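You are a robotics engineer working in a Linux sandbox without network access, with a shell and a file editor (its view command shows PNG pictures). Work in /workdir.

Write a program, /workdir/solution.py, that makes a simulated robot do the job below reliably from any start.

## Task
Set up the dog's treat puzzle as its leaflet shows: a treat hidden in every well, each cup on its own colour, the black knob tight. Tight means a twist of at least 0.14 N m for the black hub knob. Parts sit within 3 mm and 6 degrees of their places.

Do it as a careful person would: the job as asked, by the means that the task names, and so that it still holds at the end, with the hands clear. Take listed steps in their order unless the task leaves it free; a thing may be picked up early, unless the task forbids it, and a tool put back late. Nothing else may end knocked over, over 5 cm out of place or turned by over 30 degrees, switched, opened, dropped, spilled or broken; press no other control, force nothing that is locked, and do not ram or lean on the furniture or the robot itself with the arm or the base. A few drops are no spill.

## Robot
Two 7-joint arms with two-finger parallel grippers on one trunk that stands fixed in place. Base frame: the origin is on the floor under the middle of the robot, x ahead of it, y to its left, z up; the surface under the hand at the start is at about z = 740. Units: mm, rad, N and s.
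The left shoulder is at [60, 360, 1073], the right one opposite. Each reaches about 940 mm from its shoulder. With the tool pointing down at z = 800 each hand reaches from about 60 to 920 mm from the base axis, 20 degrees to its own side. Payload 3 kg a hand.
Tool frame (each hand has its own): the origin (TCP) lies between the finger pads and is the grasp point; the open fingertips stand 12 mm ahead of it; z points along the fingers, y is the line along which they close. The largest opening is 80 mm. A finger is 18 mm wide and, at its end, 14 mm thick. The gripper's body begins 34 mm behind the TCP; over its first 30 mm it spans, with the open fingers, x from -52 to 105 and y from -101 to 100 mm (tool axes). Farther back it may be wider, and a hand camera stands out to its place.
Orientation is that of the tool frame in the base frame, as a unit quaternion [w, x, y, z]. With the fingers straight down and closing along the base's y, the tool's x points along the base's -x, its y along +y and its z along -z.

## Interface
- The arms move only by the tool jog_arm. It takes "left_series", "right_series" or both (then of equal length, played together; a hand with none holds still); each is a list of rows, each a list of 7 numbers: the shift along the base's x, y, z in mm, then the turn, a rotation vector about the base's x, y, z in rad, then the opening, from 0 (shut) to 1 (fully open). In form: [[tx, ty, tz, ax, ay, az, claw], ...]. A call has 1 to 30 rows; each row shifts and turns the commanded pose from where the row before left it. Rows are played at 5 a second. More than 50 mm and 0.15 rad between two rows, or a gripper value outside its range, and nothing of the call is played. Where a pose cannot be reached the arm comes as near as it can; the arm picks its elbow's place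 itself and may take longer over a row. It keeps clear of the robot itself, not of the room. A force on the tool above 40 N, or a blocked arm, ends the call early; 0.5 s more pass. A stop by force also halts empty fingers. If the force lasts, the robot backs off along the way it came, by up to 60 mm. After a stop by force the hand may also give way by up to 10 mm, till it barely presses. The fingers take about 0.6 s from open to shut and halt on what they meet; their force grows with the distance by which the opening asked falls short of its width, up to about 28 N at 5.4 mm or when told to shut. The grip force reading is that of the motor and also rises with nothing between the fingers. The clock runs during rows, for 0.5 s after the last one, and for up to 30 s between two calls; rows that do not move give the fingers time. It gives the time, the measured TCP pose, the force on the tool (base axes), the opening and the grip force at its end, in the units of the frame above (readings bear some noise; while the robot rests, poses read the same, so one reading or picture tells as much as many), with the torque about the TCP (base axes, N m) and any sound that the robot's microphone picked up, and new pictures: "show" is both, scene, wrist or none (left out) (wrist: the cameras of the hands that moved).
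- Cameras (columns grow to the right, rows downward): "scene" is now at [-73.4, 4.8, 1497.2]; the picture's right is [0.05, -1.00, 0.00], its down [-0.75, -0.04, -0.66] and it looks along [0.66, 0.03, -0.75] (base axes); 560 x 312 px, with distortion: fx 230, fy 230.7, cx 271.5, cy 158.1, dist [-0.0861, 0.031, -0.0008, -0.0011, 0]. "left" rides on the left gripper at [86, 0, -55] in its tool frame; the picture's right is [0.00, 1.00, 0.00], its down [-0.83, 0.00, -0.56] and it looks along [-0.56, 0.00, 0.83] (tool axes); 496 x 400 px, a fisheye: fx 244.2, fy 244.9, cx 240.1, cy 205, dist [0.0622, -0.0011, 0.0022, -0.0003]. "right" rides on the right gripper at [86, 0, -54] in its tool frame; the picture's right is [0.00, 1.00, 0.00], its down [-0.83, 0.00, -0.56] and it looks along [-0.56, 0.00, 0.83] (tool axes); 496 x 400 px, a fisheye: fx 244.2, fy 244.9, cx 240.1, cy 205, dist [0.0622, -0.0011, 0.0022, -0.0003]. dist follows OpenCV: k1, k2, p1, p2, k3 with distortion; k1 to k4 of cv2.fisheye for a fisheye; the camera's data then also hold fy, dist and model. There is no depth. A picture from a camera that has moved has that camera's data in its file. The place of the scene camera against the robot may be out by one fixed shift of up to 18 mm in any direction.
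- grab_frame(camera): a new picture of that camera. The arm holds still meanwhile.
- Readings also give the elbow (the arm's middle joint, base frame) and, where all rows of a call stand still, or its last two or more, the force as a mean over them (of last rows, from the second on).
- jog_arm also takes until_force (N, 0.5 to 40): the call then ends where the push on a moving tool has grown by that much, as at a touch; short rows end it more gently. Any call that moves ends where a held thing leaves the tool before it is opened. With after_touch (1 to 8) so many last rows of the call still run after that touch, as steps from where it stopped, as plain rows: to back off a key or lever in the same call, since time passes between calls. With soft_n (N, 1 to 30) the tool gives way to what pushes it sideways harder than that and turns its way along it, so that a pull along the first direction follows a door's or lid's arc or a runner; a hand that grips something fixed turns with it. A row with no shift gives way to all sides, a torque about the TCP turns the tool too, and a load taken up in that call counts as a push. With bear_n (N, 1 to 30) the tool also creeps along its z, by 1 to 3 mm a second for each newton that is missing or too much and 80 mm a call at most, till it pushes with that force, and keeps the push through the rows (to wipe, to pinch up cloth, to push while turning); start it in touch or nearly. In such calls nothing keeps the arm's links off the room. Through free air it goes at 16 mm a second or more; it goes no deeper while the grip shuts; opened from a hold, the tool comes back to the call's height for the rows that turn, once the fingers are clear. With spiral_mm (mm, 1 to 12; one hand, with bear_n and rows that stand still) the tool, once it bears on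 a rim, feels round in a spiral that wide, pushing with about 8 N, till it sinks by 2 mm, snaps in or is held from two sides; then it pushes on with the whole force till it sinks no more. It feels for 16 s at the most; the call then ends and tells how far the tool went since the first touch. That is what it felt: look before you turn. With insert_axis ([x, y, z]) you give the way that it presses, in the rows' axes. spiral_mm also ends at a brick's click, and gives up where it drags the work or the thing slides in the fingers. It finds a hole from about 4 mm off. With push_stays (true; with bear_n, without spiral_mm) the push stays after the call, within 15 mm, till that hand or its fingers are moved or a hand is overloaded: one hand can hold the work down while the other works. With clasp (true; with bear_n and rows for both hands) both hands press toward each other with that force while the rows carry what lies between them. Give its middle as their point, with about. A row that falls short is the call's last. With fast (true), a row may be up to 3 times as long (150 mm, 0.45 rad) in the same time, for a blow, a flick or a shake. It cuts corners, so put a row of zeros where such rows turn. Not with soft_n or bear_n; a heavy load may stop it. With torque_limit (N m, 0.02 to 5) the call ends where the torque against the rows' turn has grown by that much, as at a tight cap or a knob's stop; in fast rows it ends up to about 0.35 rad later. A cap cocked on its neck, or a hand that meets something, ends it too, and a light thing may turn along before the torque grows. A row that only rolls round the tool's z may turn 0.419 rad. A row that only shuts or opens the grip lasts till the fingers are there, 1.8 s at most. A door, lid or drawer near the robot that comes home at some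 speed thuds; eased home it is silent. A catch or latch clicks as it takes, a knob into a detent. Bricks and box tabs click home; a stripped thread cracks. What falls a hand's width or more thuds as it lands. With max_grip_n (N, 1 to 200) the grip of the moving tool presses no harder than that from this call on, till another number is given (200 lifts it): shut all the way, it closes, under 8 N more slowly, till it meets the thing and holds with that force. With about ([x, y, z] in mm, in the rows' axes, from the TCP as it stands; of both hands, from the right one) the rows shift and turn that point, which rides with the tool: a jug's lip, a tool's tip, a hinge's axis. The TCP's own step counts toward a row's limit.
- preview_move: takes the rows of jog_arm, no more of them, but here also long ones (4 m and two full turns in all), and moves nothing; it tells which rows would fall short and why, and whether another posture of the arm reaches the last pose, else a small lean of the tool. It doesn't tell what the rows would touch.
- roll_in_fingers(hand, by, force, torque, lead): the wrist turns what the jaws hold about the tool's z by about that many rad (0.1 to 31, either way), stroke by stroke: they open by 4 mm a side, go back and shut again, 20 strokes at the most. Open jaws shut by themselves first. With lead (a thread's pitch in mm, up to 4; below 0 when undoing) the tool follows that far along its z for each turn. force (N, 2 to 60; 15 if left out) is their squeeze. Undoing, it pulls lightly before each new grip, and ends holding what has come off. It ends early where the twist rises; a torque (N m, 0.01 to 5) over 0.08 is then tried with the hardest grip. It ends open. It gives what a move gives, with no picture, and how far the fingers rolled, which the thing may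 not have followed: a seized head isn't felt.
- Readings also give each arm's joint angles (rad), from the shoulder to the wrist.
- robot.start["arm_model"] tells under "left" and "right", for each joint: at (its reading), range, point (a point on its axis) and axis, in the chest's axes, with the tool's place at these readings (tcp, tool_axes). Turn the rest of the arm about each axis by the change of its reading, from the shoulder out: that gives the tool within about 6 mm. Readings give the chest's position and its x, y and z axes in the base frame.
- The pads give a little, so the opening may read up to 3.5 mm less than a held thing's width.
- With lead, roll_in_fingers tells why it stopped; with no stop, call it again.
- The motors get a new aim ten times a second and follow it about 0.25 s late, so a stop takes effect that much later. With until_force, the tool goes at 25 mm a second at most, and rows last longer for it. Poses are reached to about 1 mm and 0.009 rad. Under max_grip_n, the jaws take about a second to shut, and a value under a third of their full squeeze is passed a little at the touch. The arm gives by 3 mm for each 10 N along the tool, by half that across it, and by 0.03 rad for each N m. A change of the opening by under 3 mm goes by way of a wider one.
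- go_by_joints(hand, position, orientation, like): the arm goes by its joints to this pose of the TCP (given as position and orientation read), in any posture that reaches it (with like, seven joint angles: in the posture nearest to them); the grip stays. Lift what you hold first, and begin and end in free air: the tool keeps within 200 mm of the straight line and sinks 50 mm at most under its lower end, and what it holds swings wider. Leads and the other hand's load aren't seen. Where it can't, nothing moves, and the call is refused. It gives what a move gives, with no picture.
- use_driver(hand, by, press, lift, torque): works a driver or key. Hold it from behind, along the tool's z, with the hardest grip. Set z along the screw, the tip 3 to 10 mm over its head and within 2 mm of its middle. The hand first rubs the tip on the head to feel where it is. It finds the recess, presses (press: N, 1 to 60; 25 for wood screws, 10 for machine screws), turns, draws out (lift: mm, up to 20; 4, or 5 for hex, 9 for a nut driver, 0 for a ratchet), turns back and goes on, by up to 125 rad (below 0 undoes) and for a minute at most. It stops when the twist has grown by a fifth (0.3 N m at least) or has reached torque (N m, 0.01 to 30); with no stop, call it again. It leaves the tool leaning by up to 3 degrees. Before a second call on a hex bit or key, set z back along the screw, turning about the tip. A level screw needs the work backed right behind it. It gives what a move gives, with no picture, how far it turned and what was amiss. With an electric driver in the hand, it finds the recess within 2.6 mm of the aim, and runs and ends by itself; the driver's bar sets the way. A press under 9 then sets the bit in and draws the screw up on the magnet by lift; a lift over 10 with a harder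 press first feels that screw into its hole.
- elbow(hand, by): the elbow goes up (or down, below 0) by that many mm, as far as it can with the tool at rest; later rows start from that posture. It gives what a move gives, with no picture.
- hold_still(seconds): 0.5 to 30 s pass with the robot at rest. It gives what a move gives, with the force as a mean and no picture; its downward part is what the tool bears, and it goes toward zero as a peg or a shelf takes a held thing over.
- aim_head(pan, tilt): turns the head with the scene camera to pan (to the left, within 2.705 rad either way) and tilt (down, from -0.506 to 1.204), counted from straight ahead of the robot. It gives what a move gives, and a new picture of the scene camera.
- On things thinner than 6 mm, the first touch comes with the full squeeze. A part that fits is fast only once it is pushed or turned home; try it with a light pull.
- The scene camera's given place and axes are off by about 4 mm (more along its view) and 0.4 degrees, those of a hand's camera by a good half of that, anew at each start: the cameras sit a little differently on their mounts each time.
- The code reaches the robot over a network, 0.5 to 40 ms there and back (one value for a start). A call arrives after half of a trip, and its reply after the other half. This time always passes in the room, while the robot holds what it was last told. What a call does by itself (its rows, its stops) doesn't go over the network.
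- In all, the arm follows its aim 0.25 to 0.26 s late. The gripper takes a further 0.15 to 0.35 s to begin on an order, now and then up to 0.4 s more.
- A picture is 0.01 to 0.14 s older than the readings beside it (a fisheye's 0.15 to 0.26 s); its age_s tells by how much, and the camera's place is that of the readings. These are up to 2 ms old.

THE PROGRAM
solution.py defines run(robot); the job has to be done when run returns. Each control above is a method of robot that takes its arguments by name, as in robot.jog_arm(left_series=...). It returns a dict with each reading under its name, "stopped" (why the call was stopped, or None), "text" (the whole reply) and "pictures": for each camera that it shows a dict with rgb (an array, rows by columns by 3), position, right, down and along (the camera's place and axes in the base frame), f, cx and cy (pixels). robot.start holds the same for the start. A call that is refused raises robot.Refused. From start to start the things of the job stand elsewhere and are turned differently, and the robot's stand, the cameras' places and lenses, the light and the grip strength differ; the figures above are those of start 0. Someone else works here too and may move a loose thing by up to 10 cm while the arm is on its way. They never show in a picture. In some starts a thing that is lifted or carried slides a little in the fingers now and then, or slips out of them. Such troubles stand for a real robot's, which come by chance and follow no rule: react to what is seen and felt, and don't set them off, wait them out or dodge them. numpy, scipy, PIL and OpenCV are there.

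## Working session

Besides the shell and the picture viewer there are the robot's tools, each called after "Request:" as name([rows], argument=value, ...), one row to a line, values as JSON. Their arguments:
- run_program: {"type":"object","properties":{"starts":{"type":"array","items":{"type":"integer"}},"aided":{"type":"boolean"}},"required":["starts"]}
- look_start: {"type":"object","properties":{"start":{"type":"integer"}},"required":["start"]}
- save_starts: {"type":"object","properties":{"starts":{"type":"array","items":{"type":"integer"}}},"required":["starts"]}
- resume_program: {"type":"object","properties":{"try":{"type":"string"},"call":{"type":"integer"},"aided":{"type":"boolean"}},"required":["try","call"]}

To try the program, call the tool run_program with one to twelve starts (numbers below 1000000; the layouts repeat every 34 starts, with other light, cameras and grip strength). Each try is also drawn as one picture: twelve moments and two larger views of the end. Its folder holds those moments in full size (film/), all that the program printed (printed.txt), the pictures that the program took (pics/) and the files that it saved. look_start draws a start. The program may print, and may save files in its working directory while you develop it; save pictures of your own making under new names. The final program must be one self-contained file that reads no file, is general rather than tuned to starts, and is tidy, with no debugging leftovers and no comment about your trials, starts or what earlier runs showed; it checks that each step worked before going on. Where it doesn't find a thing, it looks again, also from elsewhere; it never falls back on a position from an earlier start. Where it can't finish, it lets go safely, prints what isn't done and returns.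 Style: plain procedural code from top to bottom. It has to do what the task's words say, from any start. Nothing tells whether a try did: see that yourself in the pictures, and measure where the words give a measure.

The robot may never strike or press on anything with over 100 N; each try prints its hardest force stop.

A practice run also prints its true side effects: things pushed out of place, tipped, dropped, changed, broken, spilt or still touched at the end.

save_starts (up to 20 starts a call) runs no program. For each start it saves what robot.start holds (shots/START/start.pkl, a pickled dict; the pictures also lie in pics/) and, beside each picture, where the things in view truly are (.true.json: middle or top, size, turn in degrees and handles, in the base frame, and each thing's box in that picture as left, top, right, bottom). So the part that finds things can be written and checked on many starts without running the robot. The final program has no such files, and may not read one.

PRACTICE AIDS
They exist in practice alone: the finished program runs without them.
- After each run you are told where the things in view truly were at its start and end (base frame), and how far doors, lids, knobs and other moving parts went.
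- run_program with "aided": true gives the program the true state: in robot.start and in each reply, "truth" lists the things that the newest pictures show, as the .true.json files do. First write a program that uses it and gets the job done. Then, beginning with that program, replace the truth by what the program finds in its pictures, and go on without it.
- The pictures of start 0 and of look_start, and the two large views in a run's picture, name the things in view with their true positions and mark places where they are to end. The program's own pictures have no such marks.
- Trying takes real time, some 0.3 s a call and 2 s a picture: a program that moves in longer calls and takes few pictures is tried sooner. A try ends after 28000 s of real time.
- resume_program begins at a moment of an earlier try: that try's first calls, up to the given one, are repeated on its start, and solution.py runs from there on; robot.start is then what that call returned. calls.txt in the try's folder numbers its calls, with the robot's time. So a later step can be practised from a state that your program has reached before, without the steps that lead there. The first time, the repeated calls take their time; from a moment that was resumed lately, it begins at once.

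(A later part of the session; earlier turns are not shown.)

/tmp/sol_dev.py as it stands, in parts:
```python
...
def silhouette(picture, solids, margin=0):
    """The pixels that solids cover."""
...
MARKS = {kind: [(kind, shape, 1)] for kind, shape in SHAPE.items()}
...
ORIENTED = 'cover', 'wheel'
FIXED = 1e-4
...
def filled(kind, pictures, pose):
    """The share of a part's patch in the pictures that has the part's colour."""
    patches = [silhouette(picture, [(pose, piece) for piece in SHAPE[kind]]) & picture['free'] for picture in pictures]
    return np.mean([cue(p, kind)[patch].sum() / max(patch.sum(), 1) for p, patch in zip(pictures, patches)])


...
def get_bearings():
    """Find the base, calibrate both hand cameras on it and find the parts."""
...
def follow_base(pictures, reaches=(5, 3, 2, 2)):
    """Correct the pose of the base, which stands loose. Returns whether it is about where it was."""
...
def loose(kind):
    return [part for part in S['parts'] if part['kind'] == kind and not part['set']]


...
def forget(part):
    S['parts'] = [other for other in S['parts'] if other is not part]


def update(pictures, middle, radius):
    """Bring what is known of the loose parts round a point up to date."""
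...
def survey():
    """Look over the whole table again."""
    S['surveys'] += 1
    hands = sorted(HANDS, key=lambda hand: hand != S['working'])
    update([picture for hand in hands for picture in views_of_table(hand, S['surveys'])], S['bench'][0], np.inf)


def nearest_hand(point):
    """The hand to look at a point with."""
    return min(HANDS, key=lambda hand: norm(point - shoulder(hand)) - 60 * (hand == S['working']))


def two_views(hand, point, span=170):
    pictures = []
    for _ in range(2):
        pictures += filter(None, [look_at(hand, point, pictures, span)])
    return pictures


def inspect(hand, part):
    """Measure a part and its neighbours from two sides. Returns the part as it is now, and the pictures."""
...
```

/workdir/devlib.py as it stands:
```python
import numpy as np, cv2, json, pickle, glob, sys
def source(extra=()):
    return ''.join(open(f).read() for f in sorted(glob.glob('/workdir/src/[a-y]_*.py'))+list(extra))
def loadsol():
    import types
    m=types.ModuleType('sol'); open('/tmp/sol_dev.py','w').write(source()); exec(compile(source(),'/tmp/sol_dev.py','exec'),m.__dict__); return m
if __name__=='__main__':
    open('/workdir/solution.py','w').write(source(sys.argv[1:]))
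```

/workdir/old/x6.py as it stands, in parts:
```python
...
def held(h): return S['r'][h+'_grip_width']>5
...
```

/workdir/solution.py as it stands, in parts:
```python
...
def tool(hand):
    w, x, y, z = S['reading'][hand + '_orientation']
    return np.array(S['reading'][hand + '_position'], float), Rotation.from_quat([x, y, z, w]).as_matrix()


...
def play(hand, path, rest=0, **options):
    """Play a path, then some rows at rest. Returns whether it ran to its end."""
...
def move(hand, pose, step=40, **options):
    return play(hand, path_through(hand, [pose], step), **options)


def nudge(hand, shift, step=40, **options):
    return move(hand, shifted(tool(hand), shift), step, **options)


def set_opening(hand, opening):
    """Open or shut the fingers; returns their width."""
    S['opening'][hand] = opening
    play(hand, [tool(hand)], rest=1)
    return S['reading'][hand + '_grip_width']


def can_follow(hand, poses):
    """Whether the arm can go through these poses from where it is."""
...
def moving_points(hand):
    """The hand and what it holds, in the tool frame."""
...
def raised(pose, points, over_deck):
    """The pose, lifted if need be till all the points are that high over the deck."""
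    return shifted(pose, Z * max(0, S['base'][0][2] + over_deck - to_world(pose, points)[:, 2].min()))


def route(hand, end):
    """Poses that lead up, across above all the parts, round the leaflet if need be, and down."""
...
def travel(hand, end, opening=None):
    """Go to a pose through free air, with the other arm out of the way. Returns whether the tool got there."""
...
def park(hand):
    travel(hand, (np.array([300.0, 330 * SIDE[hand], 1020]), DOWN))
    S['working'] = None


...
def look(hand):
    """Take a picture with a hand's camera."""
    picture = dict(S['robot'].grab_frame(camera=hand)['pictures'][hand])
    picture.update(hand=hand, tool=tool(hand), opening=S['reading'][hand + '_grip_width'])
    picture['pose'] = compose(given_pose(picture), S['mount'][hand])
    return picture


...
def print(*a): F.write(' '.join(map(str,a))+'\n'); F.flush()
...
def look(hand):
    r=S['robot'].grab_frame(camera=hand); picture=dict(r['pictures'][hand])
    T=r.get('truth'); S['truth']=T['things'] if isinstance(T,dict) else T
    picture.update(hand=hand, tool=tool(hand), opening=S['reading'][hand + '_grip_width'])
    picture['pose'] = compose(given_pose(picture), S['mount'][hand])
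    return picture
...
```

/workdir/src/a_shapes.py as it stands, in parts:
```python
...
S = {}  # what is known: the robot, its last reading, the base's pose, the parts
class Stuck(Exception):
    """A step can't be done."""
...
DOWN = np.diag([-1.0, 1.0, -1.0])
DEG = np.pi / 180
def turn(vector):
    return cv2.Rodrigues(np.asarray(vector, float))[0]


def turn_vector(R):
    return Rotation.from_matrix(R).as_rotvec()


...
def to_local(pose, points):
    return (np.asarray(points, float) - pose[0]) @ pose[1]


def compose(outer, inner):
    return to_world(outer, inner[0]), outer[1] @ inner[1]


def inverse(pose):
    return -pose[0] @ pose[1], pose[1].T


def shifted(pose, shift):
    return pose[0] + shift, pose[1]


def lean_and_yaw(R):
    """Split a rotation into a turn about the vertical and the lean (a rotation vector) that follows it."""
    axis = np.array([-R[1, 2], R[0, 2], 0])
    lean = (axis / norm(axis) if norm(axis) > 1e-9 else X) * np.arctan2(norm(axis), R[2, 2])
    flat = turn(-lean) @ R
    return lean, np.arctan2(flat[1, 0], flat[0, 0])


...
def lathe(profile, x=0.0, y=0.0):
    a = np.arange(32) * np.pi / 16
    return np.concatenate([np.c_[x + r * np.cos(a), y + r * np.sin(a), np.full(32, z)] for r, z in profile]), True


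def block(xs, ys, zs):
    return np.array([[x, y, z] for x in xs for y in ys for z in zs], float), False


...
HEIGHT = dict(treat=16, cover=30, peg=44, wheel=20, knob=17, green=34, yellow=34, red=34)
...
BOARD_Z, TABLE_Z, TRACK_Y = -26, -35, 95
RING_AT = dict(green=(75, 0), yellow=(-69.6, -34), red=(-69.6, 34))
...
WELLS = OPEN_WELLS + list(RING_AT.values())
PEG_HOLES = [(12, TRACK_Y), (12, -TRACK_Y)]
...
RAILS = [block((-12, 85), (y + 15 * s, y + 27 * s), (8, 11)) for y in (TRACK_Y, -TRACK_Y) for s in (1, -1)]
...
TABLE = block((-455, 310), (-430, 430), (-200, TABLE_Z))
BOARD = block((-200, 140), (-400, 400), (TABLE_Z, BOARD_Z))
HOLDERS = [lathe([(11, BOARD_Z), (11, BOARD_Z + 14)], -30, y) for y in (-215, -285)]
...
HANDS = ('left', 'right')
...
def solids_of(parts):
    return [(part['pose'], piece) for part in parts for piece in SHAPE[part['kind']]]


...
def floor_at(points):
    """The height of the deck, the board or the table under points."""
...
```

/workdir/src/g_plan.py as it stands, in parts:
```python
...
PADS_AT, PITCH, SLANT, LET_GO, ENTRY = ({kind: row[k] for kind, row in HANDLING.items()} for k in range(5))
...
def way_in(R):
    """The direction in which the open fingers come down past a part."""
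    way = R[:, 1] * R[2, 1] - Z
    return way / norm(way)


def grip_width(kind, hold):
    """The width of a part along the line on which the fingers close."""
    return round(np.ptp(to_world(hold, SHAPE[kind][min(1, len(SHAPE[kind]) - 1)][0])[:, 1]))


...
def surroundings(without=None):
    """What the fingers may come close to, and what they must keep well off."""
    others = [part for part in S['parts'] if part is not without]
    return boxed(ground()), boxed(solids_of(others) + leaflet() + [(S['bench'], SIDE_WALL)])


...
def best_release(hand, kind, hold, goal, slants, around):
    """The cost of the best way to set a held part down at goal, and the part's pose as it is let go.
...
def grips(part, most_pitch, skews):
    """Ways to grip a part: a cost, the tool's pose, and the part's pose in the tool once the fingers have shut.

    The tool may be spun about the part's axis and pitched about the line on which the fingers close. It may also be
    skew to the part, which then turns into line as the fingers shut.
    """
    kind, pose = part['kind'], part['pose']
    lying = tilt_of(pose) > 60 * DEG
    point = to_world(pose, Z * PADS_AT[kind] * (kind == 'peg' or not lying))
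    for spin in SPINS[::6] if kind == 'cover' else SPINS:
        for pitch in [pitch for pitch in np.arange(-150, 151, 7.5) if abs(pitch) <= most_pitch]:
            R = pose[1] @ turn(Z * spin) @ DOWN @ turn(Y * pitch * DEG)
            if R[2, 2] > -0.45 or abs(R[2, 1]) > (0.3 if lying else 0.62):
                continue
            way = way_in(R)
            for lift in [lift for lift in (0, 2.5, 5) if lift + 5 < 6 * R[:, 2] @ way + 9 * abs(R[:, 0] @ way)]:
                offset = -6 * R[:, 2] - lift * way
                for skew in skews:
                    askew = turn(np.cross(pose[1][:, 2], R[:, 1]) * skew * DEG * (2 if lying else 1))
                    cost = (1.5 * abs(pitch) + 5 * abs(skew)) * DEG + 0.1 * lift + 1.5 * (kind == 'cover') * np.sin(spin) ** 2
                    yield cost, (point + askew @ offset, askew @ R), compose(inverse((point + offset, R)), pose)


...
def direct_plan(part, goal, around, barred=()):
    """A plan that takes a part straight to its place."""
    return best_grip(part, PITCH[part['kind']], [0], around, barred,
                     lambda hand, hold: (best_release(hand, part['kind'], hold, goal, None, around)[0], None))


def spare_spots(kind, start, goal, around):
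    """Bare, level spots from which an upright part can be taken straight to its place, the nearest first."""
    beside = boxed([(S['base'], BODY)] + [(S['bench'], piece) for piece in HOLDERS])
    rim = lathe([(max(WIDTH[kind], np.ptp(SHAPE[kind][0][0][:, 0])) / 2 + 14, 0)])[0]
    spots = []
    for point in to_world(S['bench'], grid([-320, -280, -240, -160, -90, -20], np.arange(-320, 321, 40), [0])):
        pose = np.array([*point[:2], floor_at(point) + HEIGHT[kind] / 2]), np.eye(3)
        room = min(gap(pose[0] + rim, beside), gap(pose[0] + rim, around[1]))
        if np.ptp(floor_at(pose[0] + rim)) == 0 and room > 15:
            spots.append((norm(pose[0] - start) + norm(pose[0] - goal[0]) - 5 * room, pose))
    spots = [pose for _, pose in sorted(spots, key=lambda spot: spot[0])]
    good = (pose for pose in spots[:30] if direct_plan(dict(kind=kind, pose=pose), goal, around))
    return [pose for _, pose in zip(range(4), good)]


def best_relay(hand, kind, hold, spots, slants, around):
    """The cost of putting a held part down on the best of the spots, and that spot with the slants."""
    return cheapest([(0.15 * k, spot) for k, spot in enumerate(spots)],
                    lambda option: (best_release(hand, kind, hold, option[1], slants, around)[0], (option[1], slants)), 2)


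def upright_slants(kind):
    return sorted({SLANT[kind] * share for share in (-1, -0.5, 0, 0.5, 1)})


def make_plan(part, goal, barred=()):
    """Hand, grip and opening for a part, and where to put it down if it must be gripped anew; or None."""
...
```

View /workdir/view/a.png

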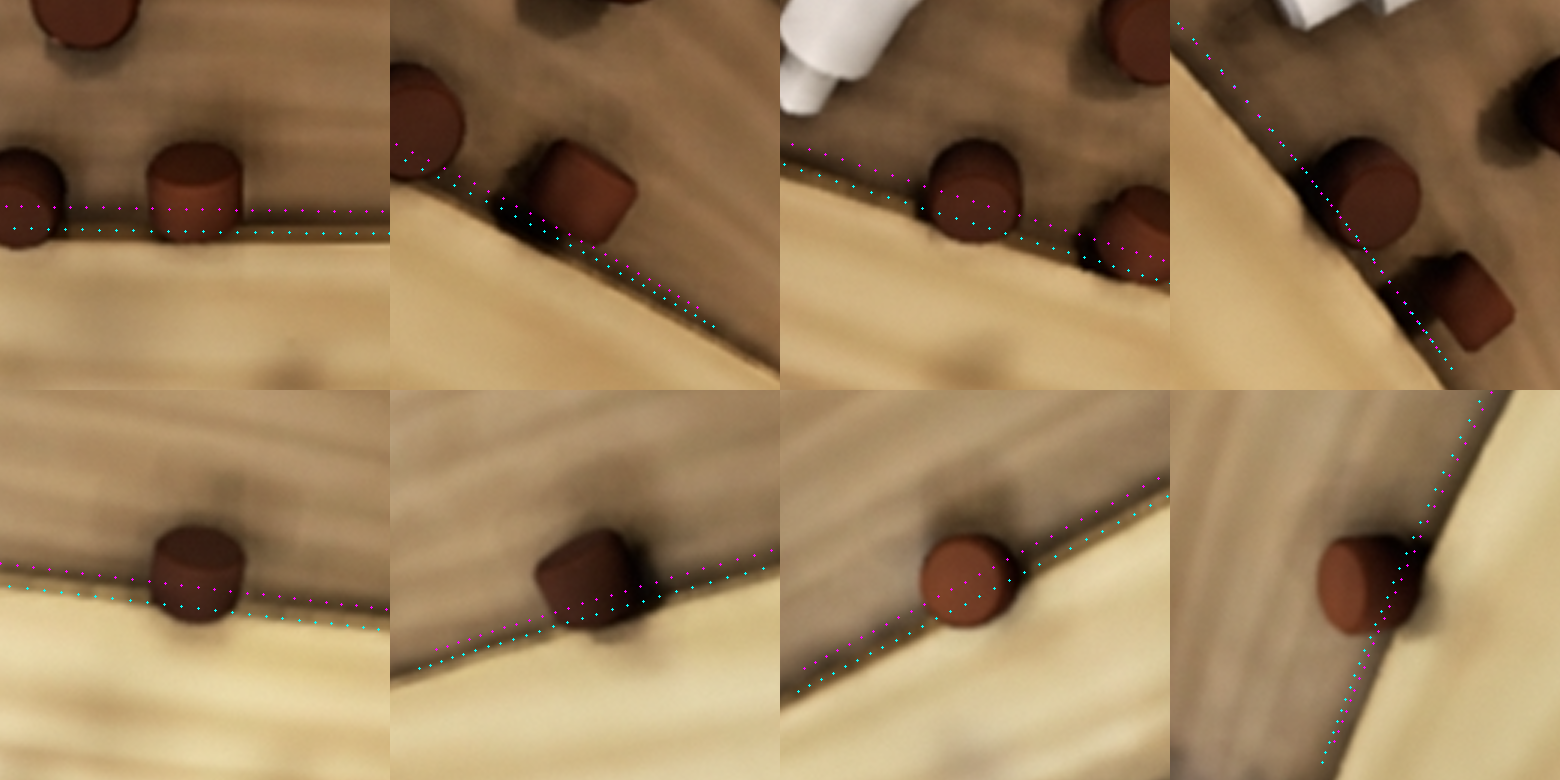

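```bash
cd /workdir; python3 - <<'E'
a=open('src/a_shapes.py').read()
a=a.replace("BOARD = block((-200, 140), (-400, 400)","BOARD = block((-196.5, 136.5), (-400, 400)")
open('src/a_shapes.py','w').write(a)
g=open('src/g_plan.py').read()
g=g.replace("""            for lift in [lift for lift in (0, 2.5, 5) if lift + 5 < 6 * R[:, 2] @ way + 9 * abs(R[:, 0] @ way)]:
                offset = -6 * R[:, 2] - lift * way
                for skew in skews:
                    askew = turn(np.cross(pose[1][:, 2], R[:, 1]) * skew * DEG * (2 if lying else 1))
                    cost = (1.5 * abs(pitch) + 5 * abs(skew)) * DEG + 0.1 * lift + 1.5 * (kind == 'cover') * np.sin(spin) ** 2
                    yield cost, (point + askew @ offset, askew @ R), compose(inverse((point + offset, R)), pose)
""","""            depth = 6 * R[:, 2] @ way + 9 * abs(R[:, 0] @ way)
            for lift, aside in ((0, 0), (0, 3), (0, -3), (2.5, 0), (5, 0)):
                offset = -6 * R[:, 2] - lift * way + aside * np.cross(way, R[:, 1])
                cost = 1.5 * abs(pitch) * DEG + 0.25 * lift + 0.1 * abs(aside) + 1.5 * (kind == 'cover') * np.sin(spin) ** 2
                for skew in skews if depth - lift > 5 else ():
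                    askew = turn(np.cross(pose[1][:, 2], R[:, 1]) * skew * DEG * (2 if lying else 1))
                    yield (cost + 5 * abs(skew) * DEG, (point + askew @ offset, askew @ R),
                           compose(inverse((point + offset, R)), pose))
""")
g=g.replace("if np.ptp(floor_at(pose[0] + rim)) == 0 and room > 15:","if np.ptp(floor_at(pose[0] + rim)) == 0 and pose[0][2] < S['base'][0][2] and room > 15:")
open('src/g_plan.py','w').write(g)
E
cat > src/h_handle.py <<'E'


# ---------------------------------------------------------------- picking up and setting down

def settle(hand, pose, tolerance=0.6):
    """Correct the last bit of the tool's error. Returns whether it touched nothing."""
    for _ in range(5):
        here = tool(hand)
        if norm(pose[0] - here[0]) < tolerance:
            break
        nearer = here[0] + 0.8 * (pose[0] - here[0]), turn(0.6 * turn_vector(pose[1] @ here[1].T)) @ here[1]
        if not play(hand, [here, nearer], rest=1, until_force=4):
            return False
    return True


def holding(hand):
    kind, hold = S['held'][hand]
    return S['reading'][hand + '_grip_width'] > 0.5 * grip_width(kind, hold)


def let_go(hand):
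    """Open the fingers a little and draw them up from the part."""
    set_opening(hand, min(80, S['reading'][hand + '_grip_width'] + 12))
    S['held'][hand] = None
    nudge(hand, -45 * way_in(tool(hand)[1]), 12)


def still_there(hand, part, pictures):
    """The part's pose, made finer with a picture from just over it; None if it has been moved."""
    kind, pictures = part['kind'], pictures + [look(hand)]
    spread = [2, 2, 0.5, FIXED, FIXED, 0.03 if kind in ORIENTED else FIXED]
    pose, shares, _ = fit(pictures, MARKS[kind], part['pose'], spread, (4, 3, 2))
    there = shares[-1] > 0.35 and filled(kind, pictures[-1:], pose) > 0.5 and norm(pose[0] - part['pose'][0]) < 4
    return pose if there else None


def pick(part, plan, pictures):
    """Grip a part as planned and lift it. Returns whether the hand holds it."""
    hand, kind, way = plan['hand'], part['kind'], way_in(plan['grip'][1])
    if not travel(hand, shifted(plan['grip'], -way * (HEIGHT[kind] / 2 + 28)), plan['opening']):
        return False
    pose = still_there(hand, part, pictures)
    if pose is None:
        return False
    grip = compose(pose, compose(inverse(part['pose']), plan['grip']))
    over = shifted(grip, -way * (HEIGHT[kind] / 2 + 11 - PADS_AT[kind]))
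    if move(hand, over, 5, until_force=4) and settle(hand, over, 1) and move(hand, grip, 3, until_force=3):
        settle(hand, grip, 0.8)
    if norm(tool(hand)[0] - grip[0]) < 3:
        miss = to_local(grip, tool(hand)[0]) * [1, 0, 1]
        width = set_opening(hand, 0)
        if -7 < width - grip_width(kind, plan['hold']) < 3:
            forget(part)
            S['held'][hand] = kind, shifted(plan['hold'], -miss)
            nudge(hand, 20 * Z, 7)
            return True
    set_opening(hand, plan['opening'])
    nudge(hand, -45 * way, 12)
    return False


def check_hold(picture):
    """Measure how the part sits in the fingers, in which it may have slid. Returns whether it could be seen."""
    hand = picture['hand']
    kind, hold = S['held'][hand]
    pose, axes = compose(picture['tool'], hold), picture['tool'][1]
    kept, shares, _ = fit([picture], MARKS[kind], pose, [0.6, 0.6, 0.6, 0.01, 0.02, 0.01], (3, 2, 2), axes)
    tries = [fit([picture], MARKS[kind], shifted(pose, -Z * sag), [1.5, 0.6, 5, 0.01, 0.1, 0.01], (9, 6, 4, 2, 2), axes)
             for sag in (0, 5, 10)]
    slid, better, _ = max(tries, key=lambda found: found[1][0])
    S['held'][hand] = kind, compose(inverse(picture['tool']), slid if better[0] > shares[0] + 0.12 else kept)
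    return max(shares[0], better[0]) > 0.3


def look_for_lost(hand, kind):
    """Find a part that has slipped out of the fingers."""
    under = tool(hand)[0]
    S['held'][hand] = None
    under[2] = floor_at(under)
    update(two_views(hand, under, 230), under, 220)


def carry(hand, release):
    """Carry the held part to over its pose of release and look. Returns whether it is still held."""
    kind, hold = S['held'][hand]
    travel(hand, raised(compose(release, inverse(hold)), moving_points(hand), 47))
    return holding(hand)


def lower(hand, release, entry, force):
    """Lower the held part to its pose of release, gently from where it can first touch. Returns how high it stays."""
    pose = compose(release, inverse(S['held'][hand][1]))
    over = shifted(pose, Z * (entry + 4))
    if move(hand, over, 5, until_force=5) and settle(hand, over):
        nudge(hand, -Z * (tool(hand)[0][2] - pose[0][2] + 1), 1.5, until_force=force)
    return tool(hand)[0][2] - pose[0][2]


def put_aside(hand, spot, slants):
    """Put the held part down on a spare spot."""
    kind, hold = S['held'][hand]
    release = best_release(hand, kind, hold, spot, slants, surroundings())[1]
    if not carry(hand, release):
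        return look_for_lost(hand, kind)
    check_hold(look(hand))
    if lower(hand, release, 2, 2) < 0.5:
        nudge(hand, -10 * Z, 1, until_force=2)
    if not holding(hand):
        return look_for_lost(hand, kind)
    let_go(hand)
    S['parts'].append(dict(kind=kind, pose=spot, set=False))


def put_away(hand, goal):
    """Put down a held part that can't be set in as it is held."""
    kind, hold = S['held'][hand]
    around = surroundings()
    spots = spare_spots(kind, tool(hand)[0], goal, around)
    relay = (best_relay(hand, kind, hold, spots, upright_slants(kind), around)[1]
             or best_relay(hand, kind, hold, spots, [-90, -45, 45, 90], around)[1])
    if not relay:
        raise Stuck(f'there is no spot to put the {NAME[kind]} down')
    put_aside(hand, *relay)


def set_in(hand, place):
    """Bring the held part to its place on the base, without letting go. Returns whether it is there."""
    kind = S['held'][hand][0]
    for attempt in range(4):
        goal = compose(S['base'], place)
        release = best_release(hand, kind, S['held'][hand][1], goal, None, surroundings())[1]
        if release is None or not carry(hand, release):
            break
        picture = look(hand)
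        if not check_hold(picture):
            break
        before = S['base']
        follow_base([picture])
        goal, release = compose(S['base'], place), compose(S['base'], compose(inverse(before), release))
        rise = release[0][2] - goal[0][2]
        high = lower(hand, release, max(0, ENTRY[kind] - rise), 4)
        if high > 2.5 and holding(hand):
            play(hand, [tool(hand)], rest=3, bear_n=5, spiral_mm=4, insert_axis=[0, 0, -1])
            high = tool(hand)[0][2] - compose(release, inverse(S['held'][hand][1]))[0][2]
        if not holding(hand):
            break
        if high < 2.5:
            return True
    if holding(hand):
        put_away(hand, goal)
    else:
        look_for_lost(hand, kind)
    return False
E
cat > src/i_steps.py <<'E'


# ---------------------------------------------------------------- the leaflet's steps

NAME = dict(treat='treat', cover='cover', peg='peg', wheel='wheel', knob='knob',
            green='green cup', yellow='yellow cup', red='red cup')
TREAT_TOP = [('treat', [lathe([(10, 6.5)])], 1)]


def on_base(x, y, z):
    return np.array([x, y, z], float), np.eye(3)


def choose(kind, goal):
    """The loose part to take next, and a first plan for it: one that can go straight to its place if there is one."""
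    parts = sorted(loose(kind), key=lambda part: norm(part['pose'][0] - goal[0]))
    for planner in (lambda part: direct_plan(part, goal, surroundings(part)), lambda part: make_plan(part, goal)):
        for part in parts:
            plan = planner(part)
            if plan:
                return part, plan['hand']
    return (parts[0], nearest_hand(parts[0]['pose'][0])) if parts else (None, None)


def bring(kind, place):
    """Fetch a part and bring it to its place. Returns the hand that still holds it there."""
    barred = []
    for attempt in range(12):
        goal = compose(S['base'], place)
        if not loose(kind):
            survey()
        part, hand = choose(kind, goal)
        part, pictures = inspect(hand, part) if part else (None, None)
        plan = part and make_plan(part, goal, barred)
        while plan and not can_follow(plan['hand'], route(plan['hand'], plan['grip'])):
            barred.append(plan)
            plan = make_plan(part, goal, barred)
        if not plan or not pick(part, plan, pictures):
            continue
        if plan['relay']:
            put_aside(plan['hand'], *plan['relay'])
        elif set_in(plan['hand'], place):
            return plan['hand']
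    raise Stuck(f'no {NAME[kind]} could be brought to its place')


def seen_at(hand, kind, place):
    """The pose, on the base, of the part at this place, from two pictures; None if none is there."""
    goal = compose(S['base'], place)
    pictures = two_views(hand, goal[0], 150)
    follow_base(pictures)
    goal = compose(S['base'], place)
    views = [dict(picture, hidden=silhouette(picture, solids_of([p for p in S['parts'] if p['set'] and norm(p['pose'][0] - goal[0]) > 5 and p['pose'][0][2] > goal[0][2]])
                                             + [(S['base'], rail) for rail in RAILS if kind == 'cover'], 2)) for picture in pictures]
    marks = TREAT_TOP if kind == 'treat' else MARKS[kind]
    pose, shares, _ = fit(views, marks, goal, [4, 4, 4, 0.03, 0.03, 0.15 if kind in ORIENTED else FIXED], (7, 5, 3, 2, 2))
    return compose(inverse(S['base']), pose) if shares.mean() > 0.3 else None


def note_set(kind, place):
    S['parts'].append(dict(kind=kind, pose=compose(S['base'], place), set=True))


def set_part(kind, place):
    hand = bring(kind, place)
    let_go(hand)
    seen_at(hand, kind, place)
    note_set(kind, place)


def set_cover(y):
    hand = bring('cover', on_base(-50, y, 15))
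    let_go(hand)
    behind = compose(S['base'], (np.array([-80.0, y, 27]), DOWN))
    travel(hand, shifted(behind, 30 * Z), 0)
    move(hand, behind, 5, until_force=3)
    settle(hand, behind)
    move(hand, compose(S['base'], (np.array([22.0, y, 27]), DOWN)), 5, until_force=3)
    nudge(hand, S['base'][1] @ X * 12, 0.8, until_force=2)
    nudge(hand, -6 * X)
    seen_at(hand, 'cover', on_base(50, y, 15))
    note_set('cover', on_base(50, y, 15))


def set_knob():
    hand = bring('knob', on_base(0, 0, 38))
    for _ in range(4):
        S['reading'] = S['robot'].roll_in_fingers(hand=hand, by=31, force=20, torque=0.2, lead=1.2)
        if S['reading']['stopped']:
            break
    S['held'][hand] = None
    S['opening'][hand] = 44
    nudge(hand, 40 * Z, 12)
    seen_at(hand, 'knob', on_base(0, 0, 29.5))
    note_set('knob', on_base(0, 0, 29.5))
    seen_at(hand, 'wheel', on_base(0, 0, 11))


def steps():
    return ([(set_part, 'treat', on_base(*at, -8)) for at in WELLS] + [(set_cover, y) for y in (TRACK_Y, -TRACK_Y)]
            + [(set_part, 'peg', on_base(*at, 8)) for at in PEG_HOLES] + [(set_part, 'wheel', on_base(0, 0, 11)), (set_knob,)]
            + [(set_part, kind, on_base(*at, 18)) for kind, at in RING_AT.items()])


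def run(robot):
    S.update(robot=robot, reading=robot.start, working=None, parts=[], surveys=0, wood={},
             opening=dict.fromkeys(HANDS, 80), held=dict.fromkeys(HANDS),
             mount=dict.fromkeys(HANDS, (np.zeros(3), np.eye(3))))
    get_bearings()
    for step, *arguments in steps():
        step(*arguments)
    park(S['working'])
E
cat > src/z_dev.py <<'E'


# ================= development only
import pickle, time, traceback
np.set_printoptions(precision=1, suppress=True, linewidth=200)
_F = open('log.txt', 'w'); _PICS = []; _D = dict(depth=0, calls=0, truth=None, t=0)
def log(*a):
    _F.write(f"{_D['t']:6.1f} #{_D['calls']} " + ' ' * _D['depth'] + ' '.join(map(str, a)) + '\n'); _F.flush()
def _kind(name):
    w = name.split(); return w[0] if w[-1] == 'cup' else w[-1]
def _rel(p): return np.asarray(p) - (S['bench'][0] if 'bench' in S else 0)
def _true(kind, p):
    T = [t for t in _D['truth'] or [] if kind in t['name'] and 'centre' in t]
    if not T: return ''
    t = min(T, key=lambda t: norm(np.array(t['centre']) - p))
    return f"err{p - np.array(t['centre'])} t{t['tilt']} y{t['yaw']}"
def _show(v):
    if isinstance(v, tuple) and len(v) == 2 and isinstance(v[1], np.ndarray) and v[1].shape == (3, 3):
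        R = v[1] @ DOWN if v[1][2, 2] < -0.3 else v[1]; l, y = lean_and_yaw(R)
        return f"({_rel(v[0]) if norm(v[0]) > 400 else v[0]} l{norm(l) / DEG:.0f} y{y / DEG:.1f})"
    if isinstance(v, dict):
        if 'rgb' in v: return 'pic'
        if 'kind' in v: return f"{v['kind']}{_show(v['pose'])} s{v.get('score', 0):.2f} {_true(v['kind'], v['pose'][0])}"
        return '{' + ' '.join(f'{k}:{_show(x)}' for k, x in v.items()) + '}'
    if isinstance(v, (list, tuple)): return '[' + ' '.join(map(_show, v)) + ']'
    if isinstance(v, float): return f'{v:.1f}'
    return str(v)
class _Robot:
    def __init__(self, robot): self.robot = robot; self.start = robot.start; self.Refused = robot.Refused
    def __getattr__(self, name):
        def call(**kw):
            _D['calls'] += 1
            try: r = getattr(self.robot, name)(**kw)
            except self.Refused as e: log('REFUSED', name, e); raise
            _D['t'] = r.get('time', _D['t'])
            if r.get('truth'): _D['truth'] = r['truth']['things'] if isinstance(r['truth'], dict) else r['truth']
            known = ('time', 'left_', 'right_', 'chest', 'head', 'left j', 'right j')
            text = ' / '.join(l for l in r['text'].split('\n') if not l.startswith(known))
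            h = kw.get('hand') or ('left' if 'left_series' in kw else 'right')
            if name == 'preview_move':
                if 'fall short' in text: log('PREVIEW', text[:300])
            elif name != 'grab_frame' and (r.get('stopped') or name != 'jog_arm' or 'bear_n' in kw or 'sound' in text or 'short' in text):
                if 'changed by as much' in text: text = 'TOUCH ' + text.split('as the tool got')[-1]
                log('>', name, {k: v for k, v in kw.items() if 'series' not in k}, _rel(r[h + '_position']), 'F', r[h + '_ft_force'], 'T', r[h + '_wrist_torque'], 'w', r[h + '_grip_width'], '|', r.get('stopped') and 'STOP', text[:420])
            return r
        return call
def _wrap(name, after=None, before=False):
    f = globals()[name]
    def g(*a, **k):
        if before: log(name, *[_show(x) for x in a])
        _D['depth'] += 1
        try: r = f(*a, **k)
        finally: _D['depth'] -= 1
        note = after(r, *a, **k) if after else _show(r)
        if note is not None: log(name, '->', note)
        return r
    globals()[name] = g
def _pic(r, hand):
    _PICS.append(dict(call=_D['calls'], truth=_D['truth'], base=S['base'], bench=S['bench'], held=S['held'][hand], mount=S['mount'][hand], wood=dict(S['wood']),
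                      parts=[dict(p) for p in S['parts']], **{k: v for k, v in r.items() if k not in ('rgb', 'free', 'colour', 'light', 'cues')}))
_fit = fit
def fit(*a, **k):
    r = _fit(*a, **k); _D.setdefault('shares', []).append(r[1]); del _D['shares'][:-4]; return r
def _q(n=1): return ' '.join(str(np.round(q * 100).astype(int)) for q in _D['shares'][-n:])
_wrap('look', _pic)
_wrap('fit_mount', lambda r, p, s: f"{r[0][0]} yaw {lean_and_yaw(r[0][1])[1] / DEG:.2f} mount {r[1][0]} {turn_vector(r[1][1]) / DEG} {_q()}")
_wrap('touch_deck'); _wrap('survey', before=True); _wrap('look_for_lost', before=True); _wrap('put_away', before=True); _wrap('put_aside', lambda *a: None, before=True)
_wrap('update', lambda r, p, m, radius: '\n        '.join([''] + [_show(q) for q in S['parts'] if not q['set']]) if radius > 200 else None)
_wrap('inspect', lambda r, h, p: h + ' ' + (_show(r[0]) if r[0] else 'GONE ' + _show(p)))
_wrap('make_plan', lambda r, *a: r and f"{r['hand']} {_show(r['grip'])} o{r['opening']} {_show(r['relay'])}" or 'NONE')
_wrap('still_there', lambda r, h, p, _: f"{r[0] - p['pose'][0]} {_true(p['kind'], r[0])} {_q()}" if r else 'MOVED ' + _q())
_wrap('pick', lambda r, p, plan, _: f"{r} w{S['reading'][plan['hand'] + '_grip_width']} {_show(S['held'][plan['hand']])}")
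_wrap('check_hold', lambda r, p: f"{r} {_show(S['held'][p['hand']][1])} pitch{np.arcsin(S['held'][p['hand']][1][1][0, 2]) / DEG:.1f} {_true(S['held'][p['hand']][0], compose(p['tool'], S['held'][p['hand']][1])[0])} {_q(4)}")
_wrap('follow_base', lambda r, p, *a: f"{r} {S['base'][0]} y{lean_and_yaw(S['base'][1])[1] / DEG:.2f} {_q()} {_true('base', S['base'][0])}")
_wrap('settle', lambda r, h, p, *a: f"{r} {tool(h)[0] - p[0]}" if not r or norm(tool(h)[0] - p[0]) > 1.2 else None)
_wrap('lower', lambda r, h, rel, *a: f"{r:.1f} {_show(rel)} xy{(compose(tool(h), S['held'][h][1])[0] - rel[0])[:2]}")
_wrap('travel', lambda r, h, e, *a: None if r else f"FAILED {h} {_show(e)} {_show(tool(h))} {S['reading'][h + '_joint angles']}")
_wrap('seen_at', lambda r, h, k, p: f"{k} {r and r[0] - p[0]} {r and _show(r)} {_q()} true-goal {_true(k, compose(S['base'], p)[0])}")
_wrap('bring', before=True)
_run = run
def run(robot):
    t0 = time.time()
    try: _run(_Robot(robot))
    except Exception: log(traceback.format_exc()); print(traceback.format_exc()[-600:])
    log('real', time.time() - t0, 'cpu', time.process_time()); pickle.dump(_PICS, open('log.pkl', 'wb'))
E
python3 devlib.py src/z_dev.py; python3 -c "
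import ast;ast.parse(open('solution.py').read())"; wc -l solution.py; python3 -m pyflakes solution.py 2>&1 | head
```

```text
1444 solution.py
python3.13: No module named pyflakes
```

Request:
run_program(starts=[0,17,20], aided=true)

```text
start 0: the program ran to its end; ended at 1046 s after 607 calls; force stops 0; side effects: none; picture: runs/012_start0/film.png
truly, at the start (base frame, mm): liver treat middle [369.0, 18.0, 748.0], turned 26.0 degrees; liver treat middle [504.0, -88.0, 757.0], turned -47.0 degrees; liver treat middle [446.0, 48.0, 751.0], turned -89.0 degrees; liver treat middle [404.0, 114.0, 748.0], turned -31.0 degrees; liver treat middle [477.0, 184.0, 757.0], turned -15.0 degrees; liver treat middle [475.0, 318.0, 757.0], turned -25.0 degrees; liver treat middle [478.0, 94.0, 757.0], turned 144.0 degrees; red hiding cup middle [808.0, -280.0, 762.0], turned 22.0 degrees; yellow hiding cup middle [720.0, -178.0, 766.0], turned -90.0 degrees; green hiding cup middle [880.0, -207.0, 757.0], turned -149.0 degrees; orange sliding cover middle [384.0, 255.0, 755.0], turned 160.0 degrees; white locking peg middle [498.0, -183.0, 771.0], turned -158.0 degrees; orange sliding cover middle [585.0, 397.0, 764.0], turned -90.0 degrees; white locking peg middle [484.0, -139.0, 771.0], turned 2.0 degrees; purple spinner wheel middle [710.0, 352.0, 759.0], turned -90.0 degrees; black hub knob middle [416.0, -25.0, 749.0], turned 2.0 degrees
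truly, at the end (base frame, mm): liver treat middle [585.0, 67.0, 767.0], turned 41.0 degrees; liver treat middle [585.0, 136.0, 767.0], turned 96.0 degrees; liver treat middle [729.0, 102.0, 767.0], turned -40.0 degrees; red hiding cup middle [585.0, 135.0, 793.0], turned 128.0 degrees; yellow hiding cup middle [584.0, 67.0, 793.0], turned -91.0 degrees; green hiding cup middle [729.0, 101.0, 793.0], turned -150.0 degrees; orange sliding cover middle [704.0, 7.0, 791.0], turned -90.0 degrees; white locking peg middle [666.0, 7.0, 782.0], turned -98.0 degrees; orange sliding cover middle [704.0, 196.0, 791.0], turned -90.0 degrees; white locking peg middle [666.0, 197.0, 782.0], turned 6.0 degrees; purple spinner wheel middle [653.0, 101.0, 786.0], turned -84.0 degrees; black hub knob middle [654.0, 101.0, 806.0], turned 18.0 degrees

start 17: the program ran to its end; ended at 598 s after 466 calls; force stops 0; side effects: none; picture: runs/012_start17/film.png
truly, at the start (base frame, mm): liver treat middle [487.0, 216.0, 757.0], turned 60.0 degrees; liver treat middle [414.0, -25.0, 748.0], turned 65.0 degrees; liver treat middle [505.0, 262.0, 757.0], turned 111.0 degrees; liver treat middle [481.0, -130.0, 757.0], turned -47.0 degrees; liver treat middle [491.0, 15.0, 757.0], turned 160.0 degrees; liver treat middle [474.0, 79.0, 757.0], turned -56.0 degrees; liver treat middle [423.0, 111.0, 748.0], turned 29.0 degrees; red hiding cup middle [720.0, -203.0, 766.0], turned -90.0 degrees; yellow hiding cup middle [807.0, -269.0, 762.0], turned 78.0 degrees; green hiding cup middle [788.0, -333.0, 766.0], turned 177.0 degrees; orange sliding cover middle [340.0, 65.0, 755.0], turned -90.0 degrees; white locking peg middle [398.0, -82.0, 762.0], turned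 -79.0 degrees; orange sliding cover middle [585.0, 297.0, 764.0], turned -90.0 degrees; white locking peg middle [476.0, -315.0, 771.0], turned -95.0 degrees; purple spinner wheel middle [710.0, 252.0, 759.0], turned -90.0 degrees; black hub knob middle [489.0, -218.0, 757.0], turned -179.0 degrees
truly, at the end (base frame, mm): liver treat middle [656.0, -26.0, 767.0], turned 49.0 degrees; liver treat middle [656.0, 31.0, 767.0], turned -71.0 degrees; red hiding cup middle [720.0, -203.0, 766.0], turned -90.0 degrees; yellow hiding cup middle [807.0, -269.0, 762.0], turned 78.0 degrees; green hiding cup middle [788.0, -333.0, 766.0], turned 177.0 degrees; orange sliding cover middle [340.0, 65.0, 755.0], turned -90.0 degrees; white locking peg middle [398.0, -82.0, 762.0], turned -79.0 degrees; orange sliding cover middle [706.0, 97.0, 791.0], turned -90.0 degrees; white locking peg middle [476.0, -315.0, 771.0], turned -95.0 degrees; purple spinner wheel middle [710.0, 252.0, 759.0], turned -90.0 degrees; black hub knob middle [489.0, -218.0, 757.0], turned -179.0 degrees; birch puzzle board middle [625.0, 2.0, 750.0], turned -90.0 degrees; treat puzzle base middle [655.0, 2.0, 779.0], turned -90.0 degrees
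Traceback (most recent call last):
  File "solution.py", line 1442, in run
    try: _run(_Robot(robot))
         ~~~~^^^^^^^^^^^^^^^
  File "solution.py", line 1358, in run
    step(*arguments)
    ~~~~^^^^^^^^^^^^
  File "solution.py", line 1319, in set_cover
    hand = bring('cover', on_base(-50, y, 15))
  File "solution.py", line 1411, in g
    try: r = f(*a, **k)
             ~^^^^^^^^^
  File "solution.py", line 1291, in bring
    raise Stuck(f'no {NAME[kind]} could be brought to its place')
<run_path>.Stuck: no cover could be brought to its place

start 20: the program ran to its end; ended at 908 s after 556 calls; force stops 0; side effects: none; picture: runs/012_start20/film.png
truly, at the start (base frame, mm): liver treat middle [495.0, 65.0, 757.0], turned 17.0 degrees; liver treat middle [366.0, -29.0, 748.0], turned -65.0 degrees; liver treat middle [371.0, 58.0, 748.0], turned -36.0 degrees; liver treat middle [383.0, 173.0, 748.0], turned 148.0 degrees; liver treat middle [496.0, -161.0, 757.0], turned -24.0 degrees; liver treat middle [489.0, -74.0, 757.0], turned -139.0 degrees; liver treat middle [466.0, -213.0, 757.0], turned -33.0 degrees; red hiding cup middle [805.0, -292.0, 762.0], turned -166.0 degrees; yellow hiding cup middle [720.0, -228.0, 766.0], turned -90.0 degrees; green hiding cup middle [720.0, -303.0, 766.0], turned -90.0 degrees; orange sliding cover middle [449.0, 204.0, 762.0], turned -76.0 degrees; white locking peg middle [377.0, -84.0, 762.0], turned 98.0 degrees; orange sliding cover middle [471.0, 289.0, 764.0], turned 20.0 degrees; white locking peg middle [445.0, -49.0, 762.0], turned 82.0 degrees; purple spinner wheel middle [710.0, 302.0, 759.0], turned -90.0 degrees; black hub knob middle [505.0, -279.0, 757.0], turned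 -8.0 degrees
truly, at the end (base frame, mm): liver treat middle [585.0, 17.0, 767.0], turned -81.0 degrees; liver treat middle [729.0, 51.0, 767.0], turned 163.0 degrees; liver treat middle [586.0, 86.0, 767.0], turned -3.0 degrees; red hiding cup middle [585.0, 85.0, 793.0], turned -47.0 degrees; yellow hiding cup middle [584.0, 17.0, 793.0], turned -90.0 degrees; green hiding cup middle [730.0, 51.0, 793.0], turned -60.0 degrees; orange sliding cover middle [705.0, 146.0, 791.0], turned -90.0 degrees; white locking peg middle [667.0, -43.0, 782.0], turned 173.0 degrees; orange sliding cover middle [705.0, -44.0, 791.0], turned 90.0 degrees; white locking peg middle [666.0, 146.0, 782.0], turned 142.0 degrees; purple spinner wheel middle [655.0, 52.0, 786.0], turned -91.0 degrees; black hub knob middle [654.0, 52.0, 806.0], turned 10.0 degrees
```

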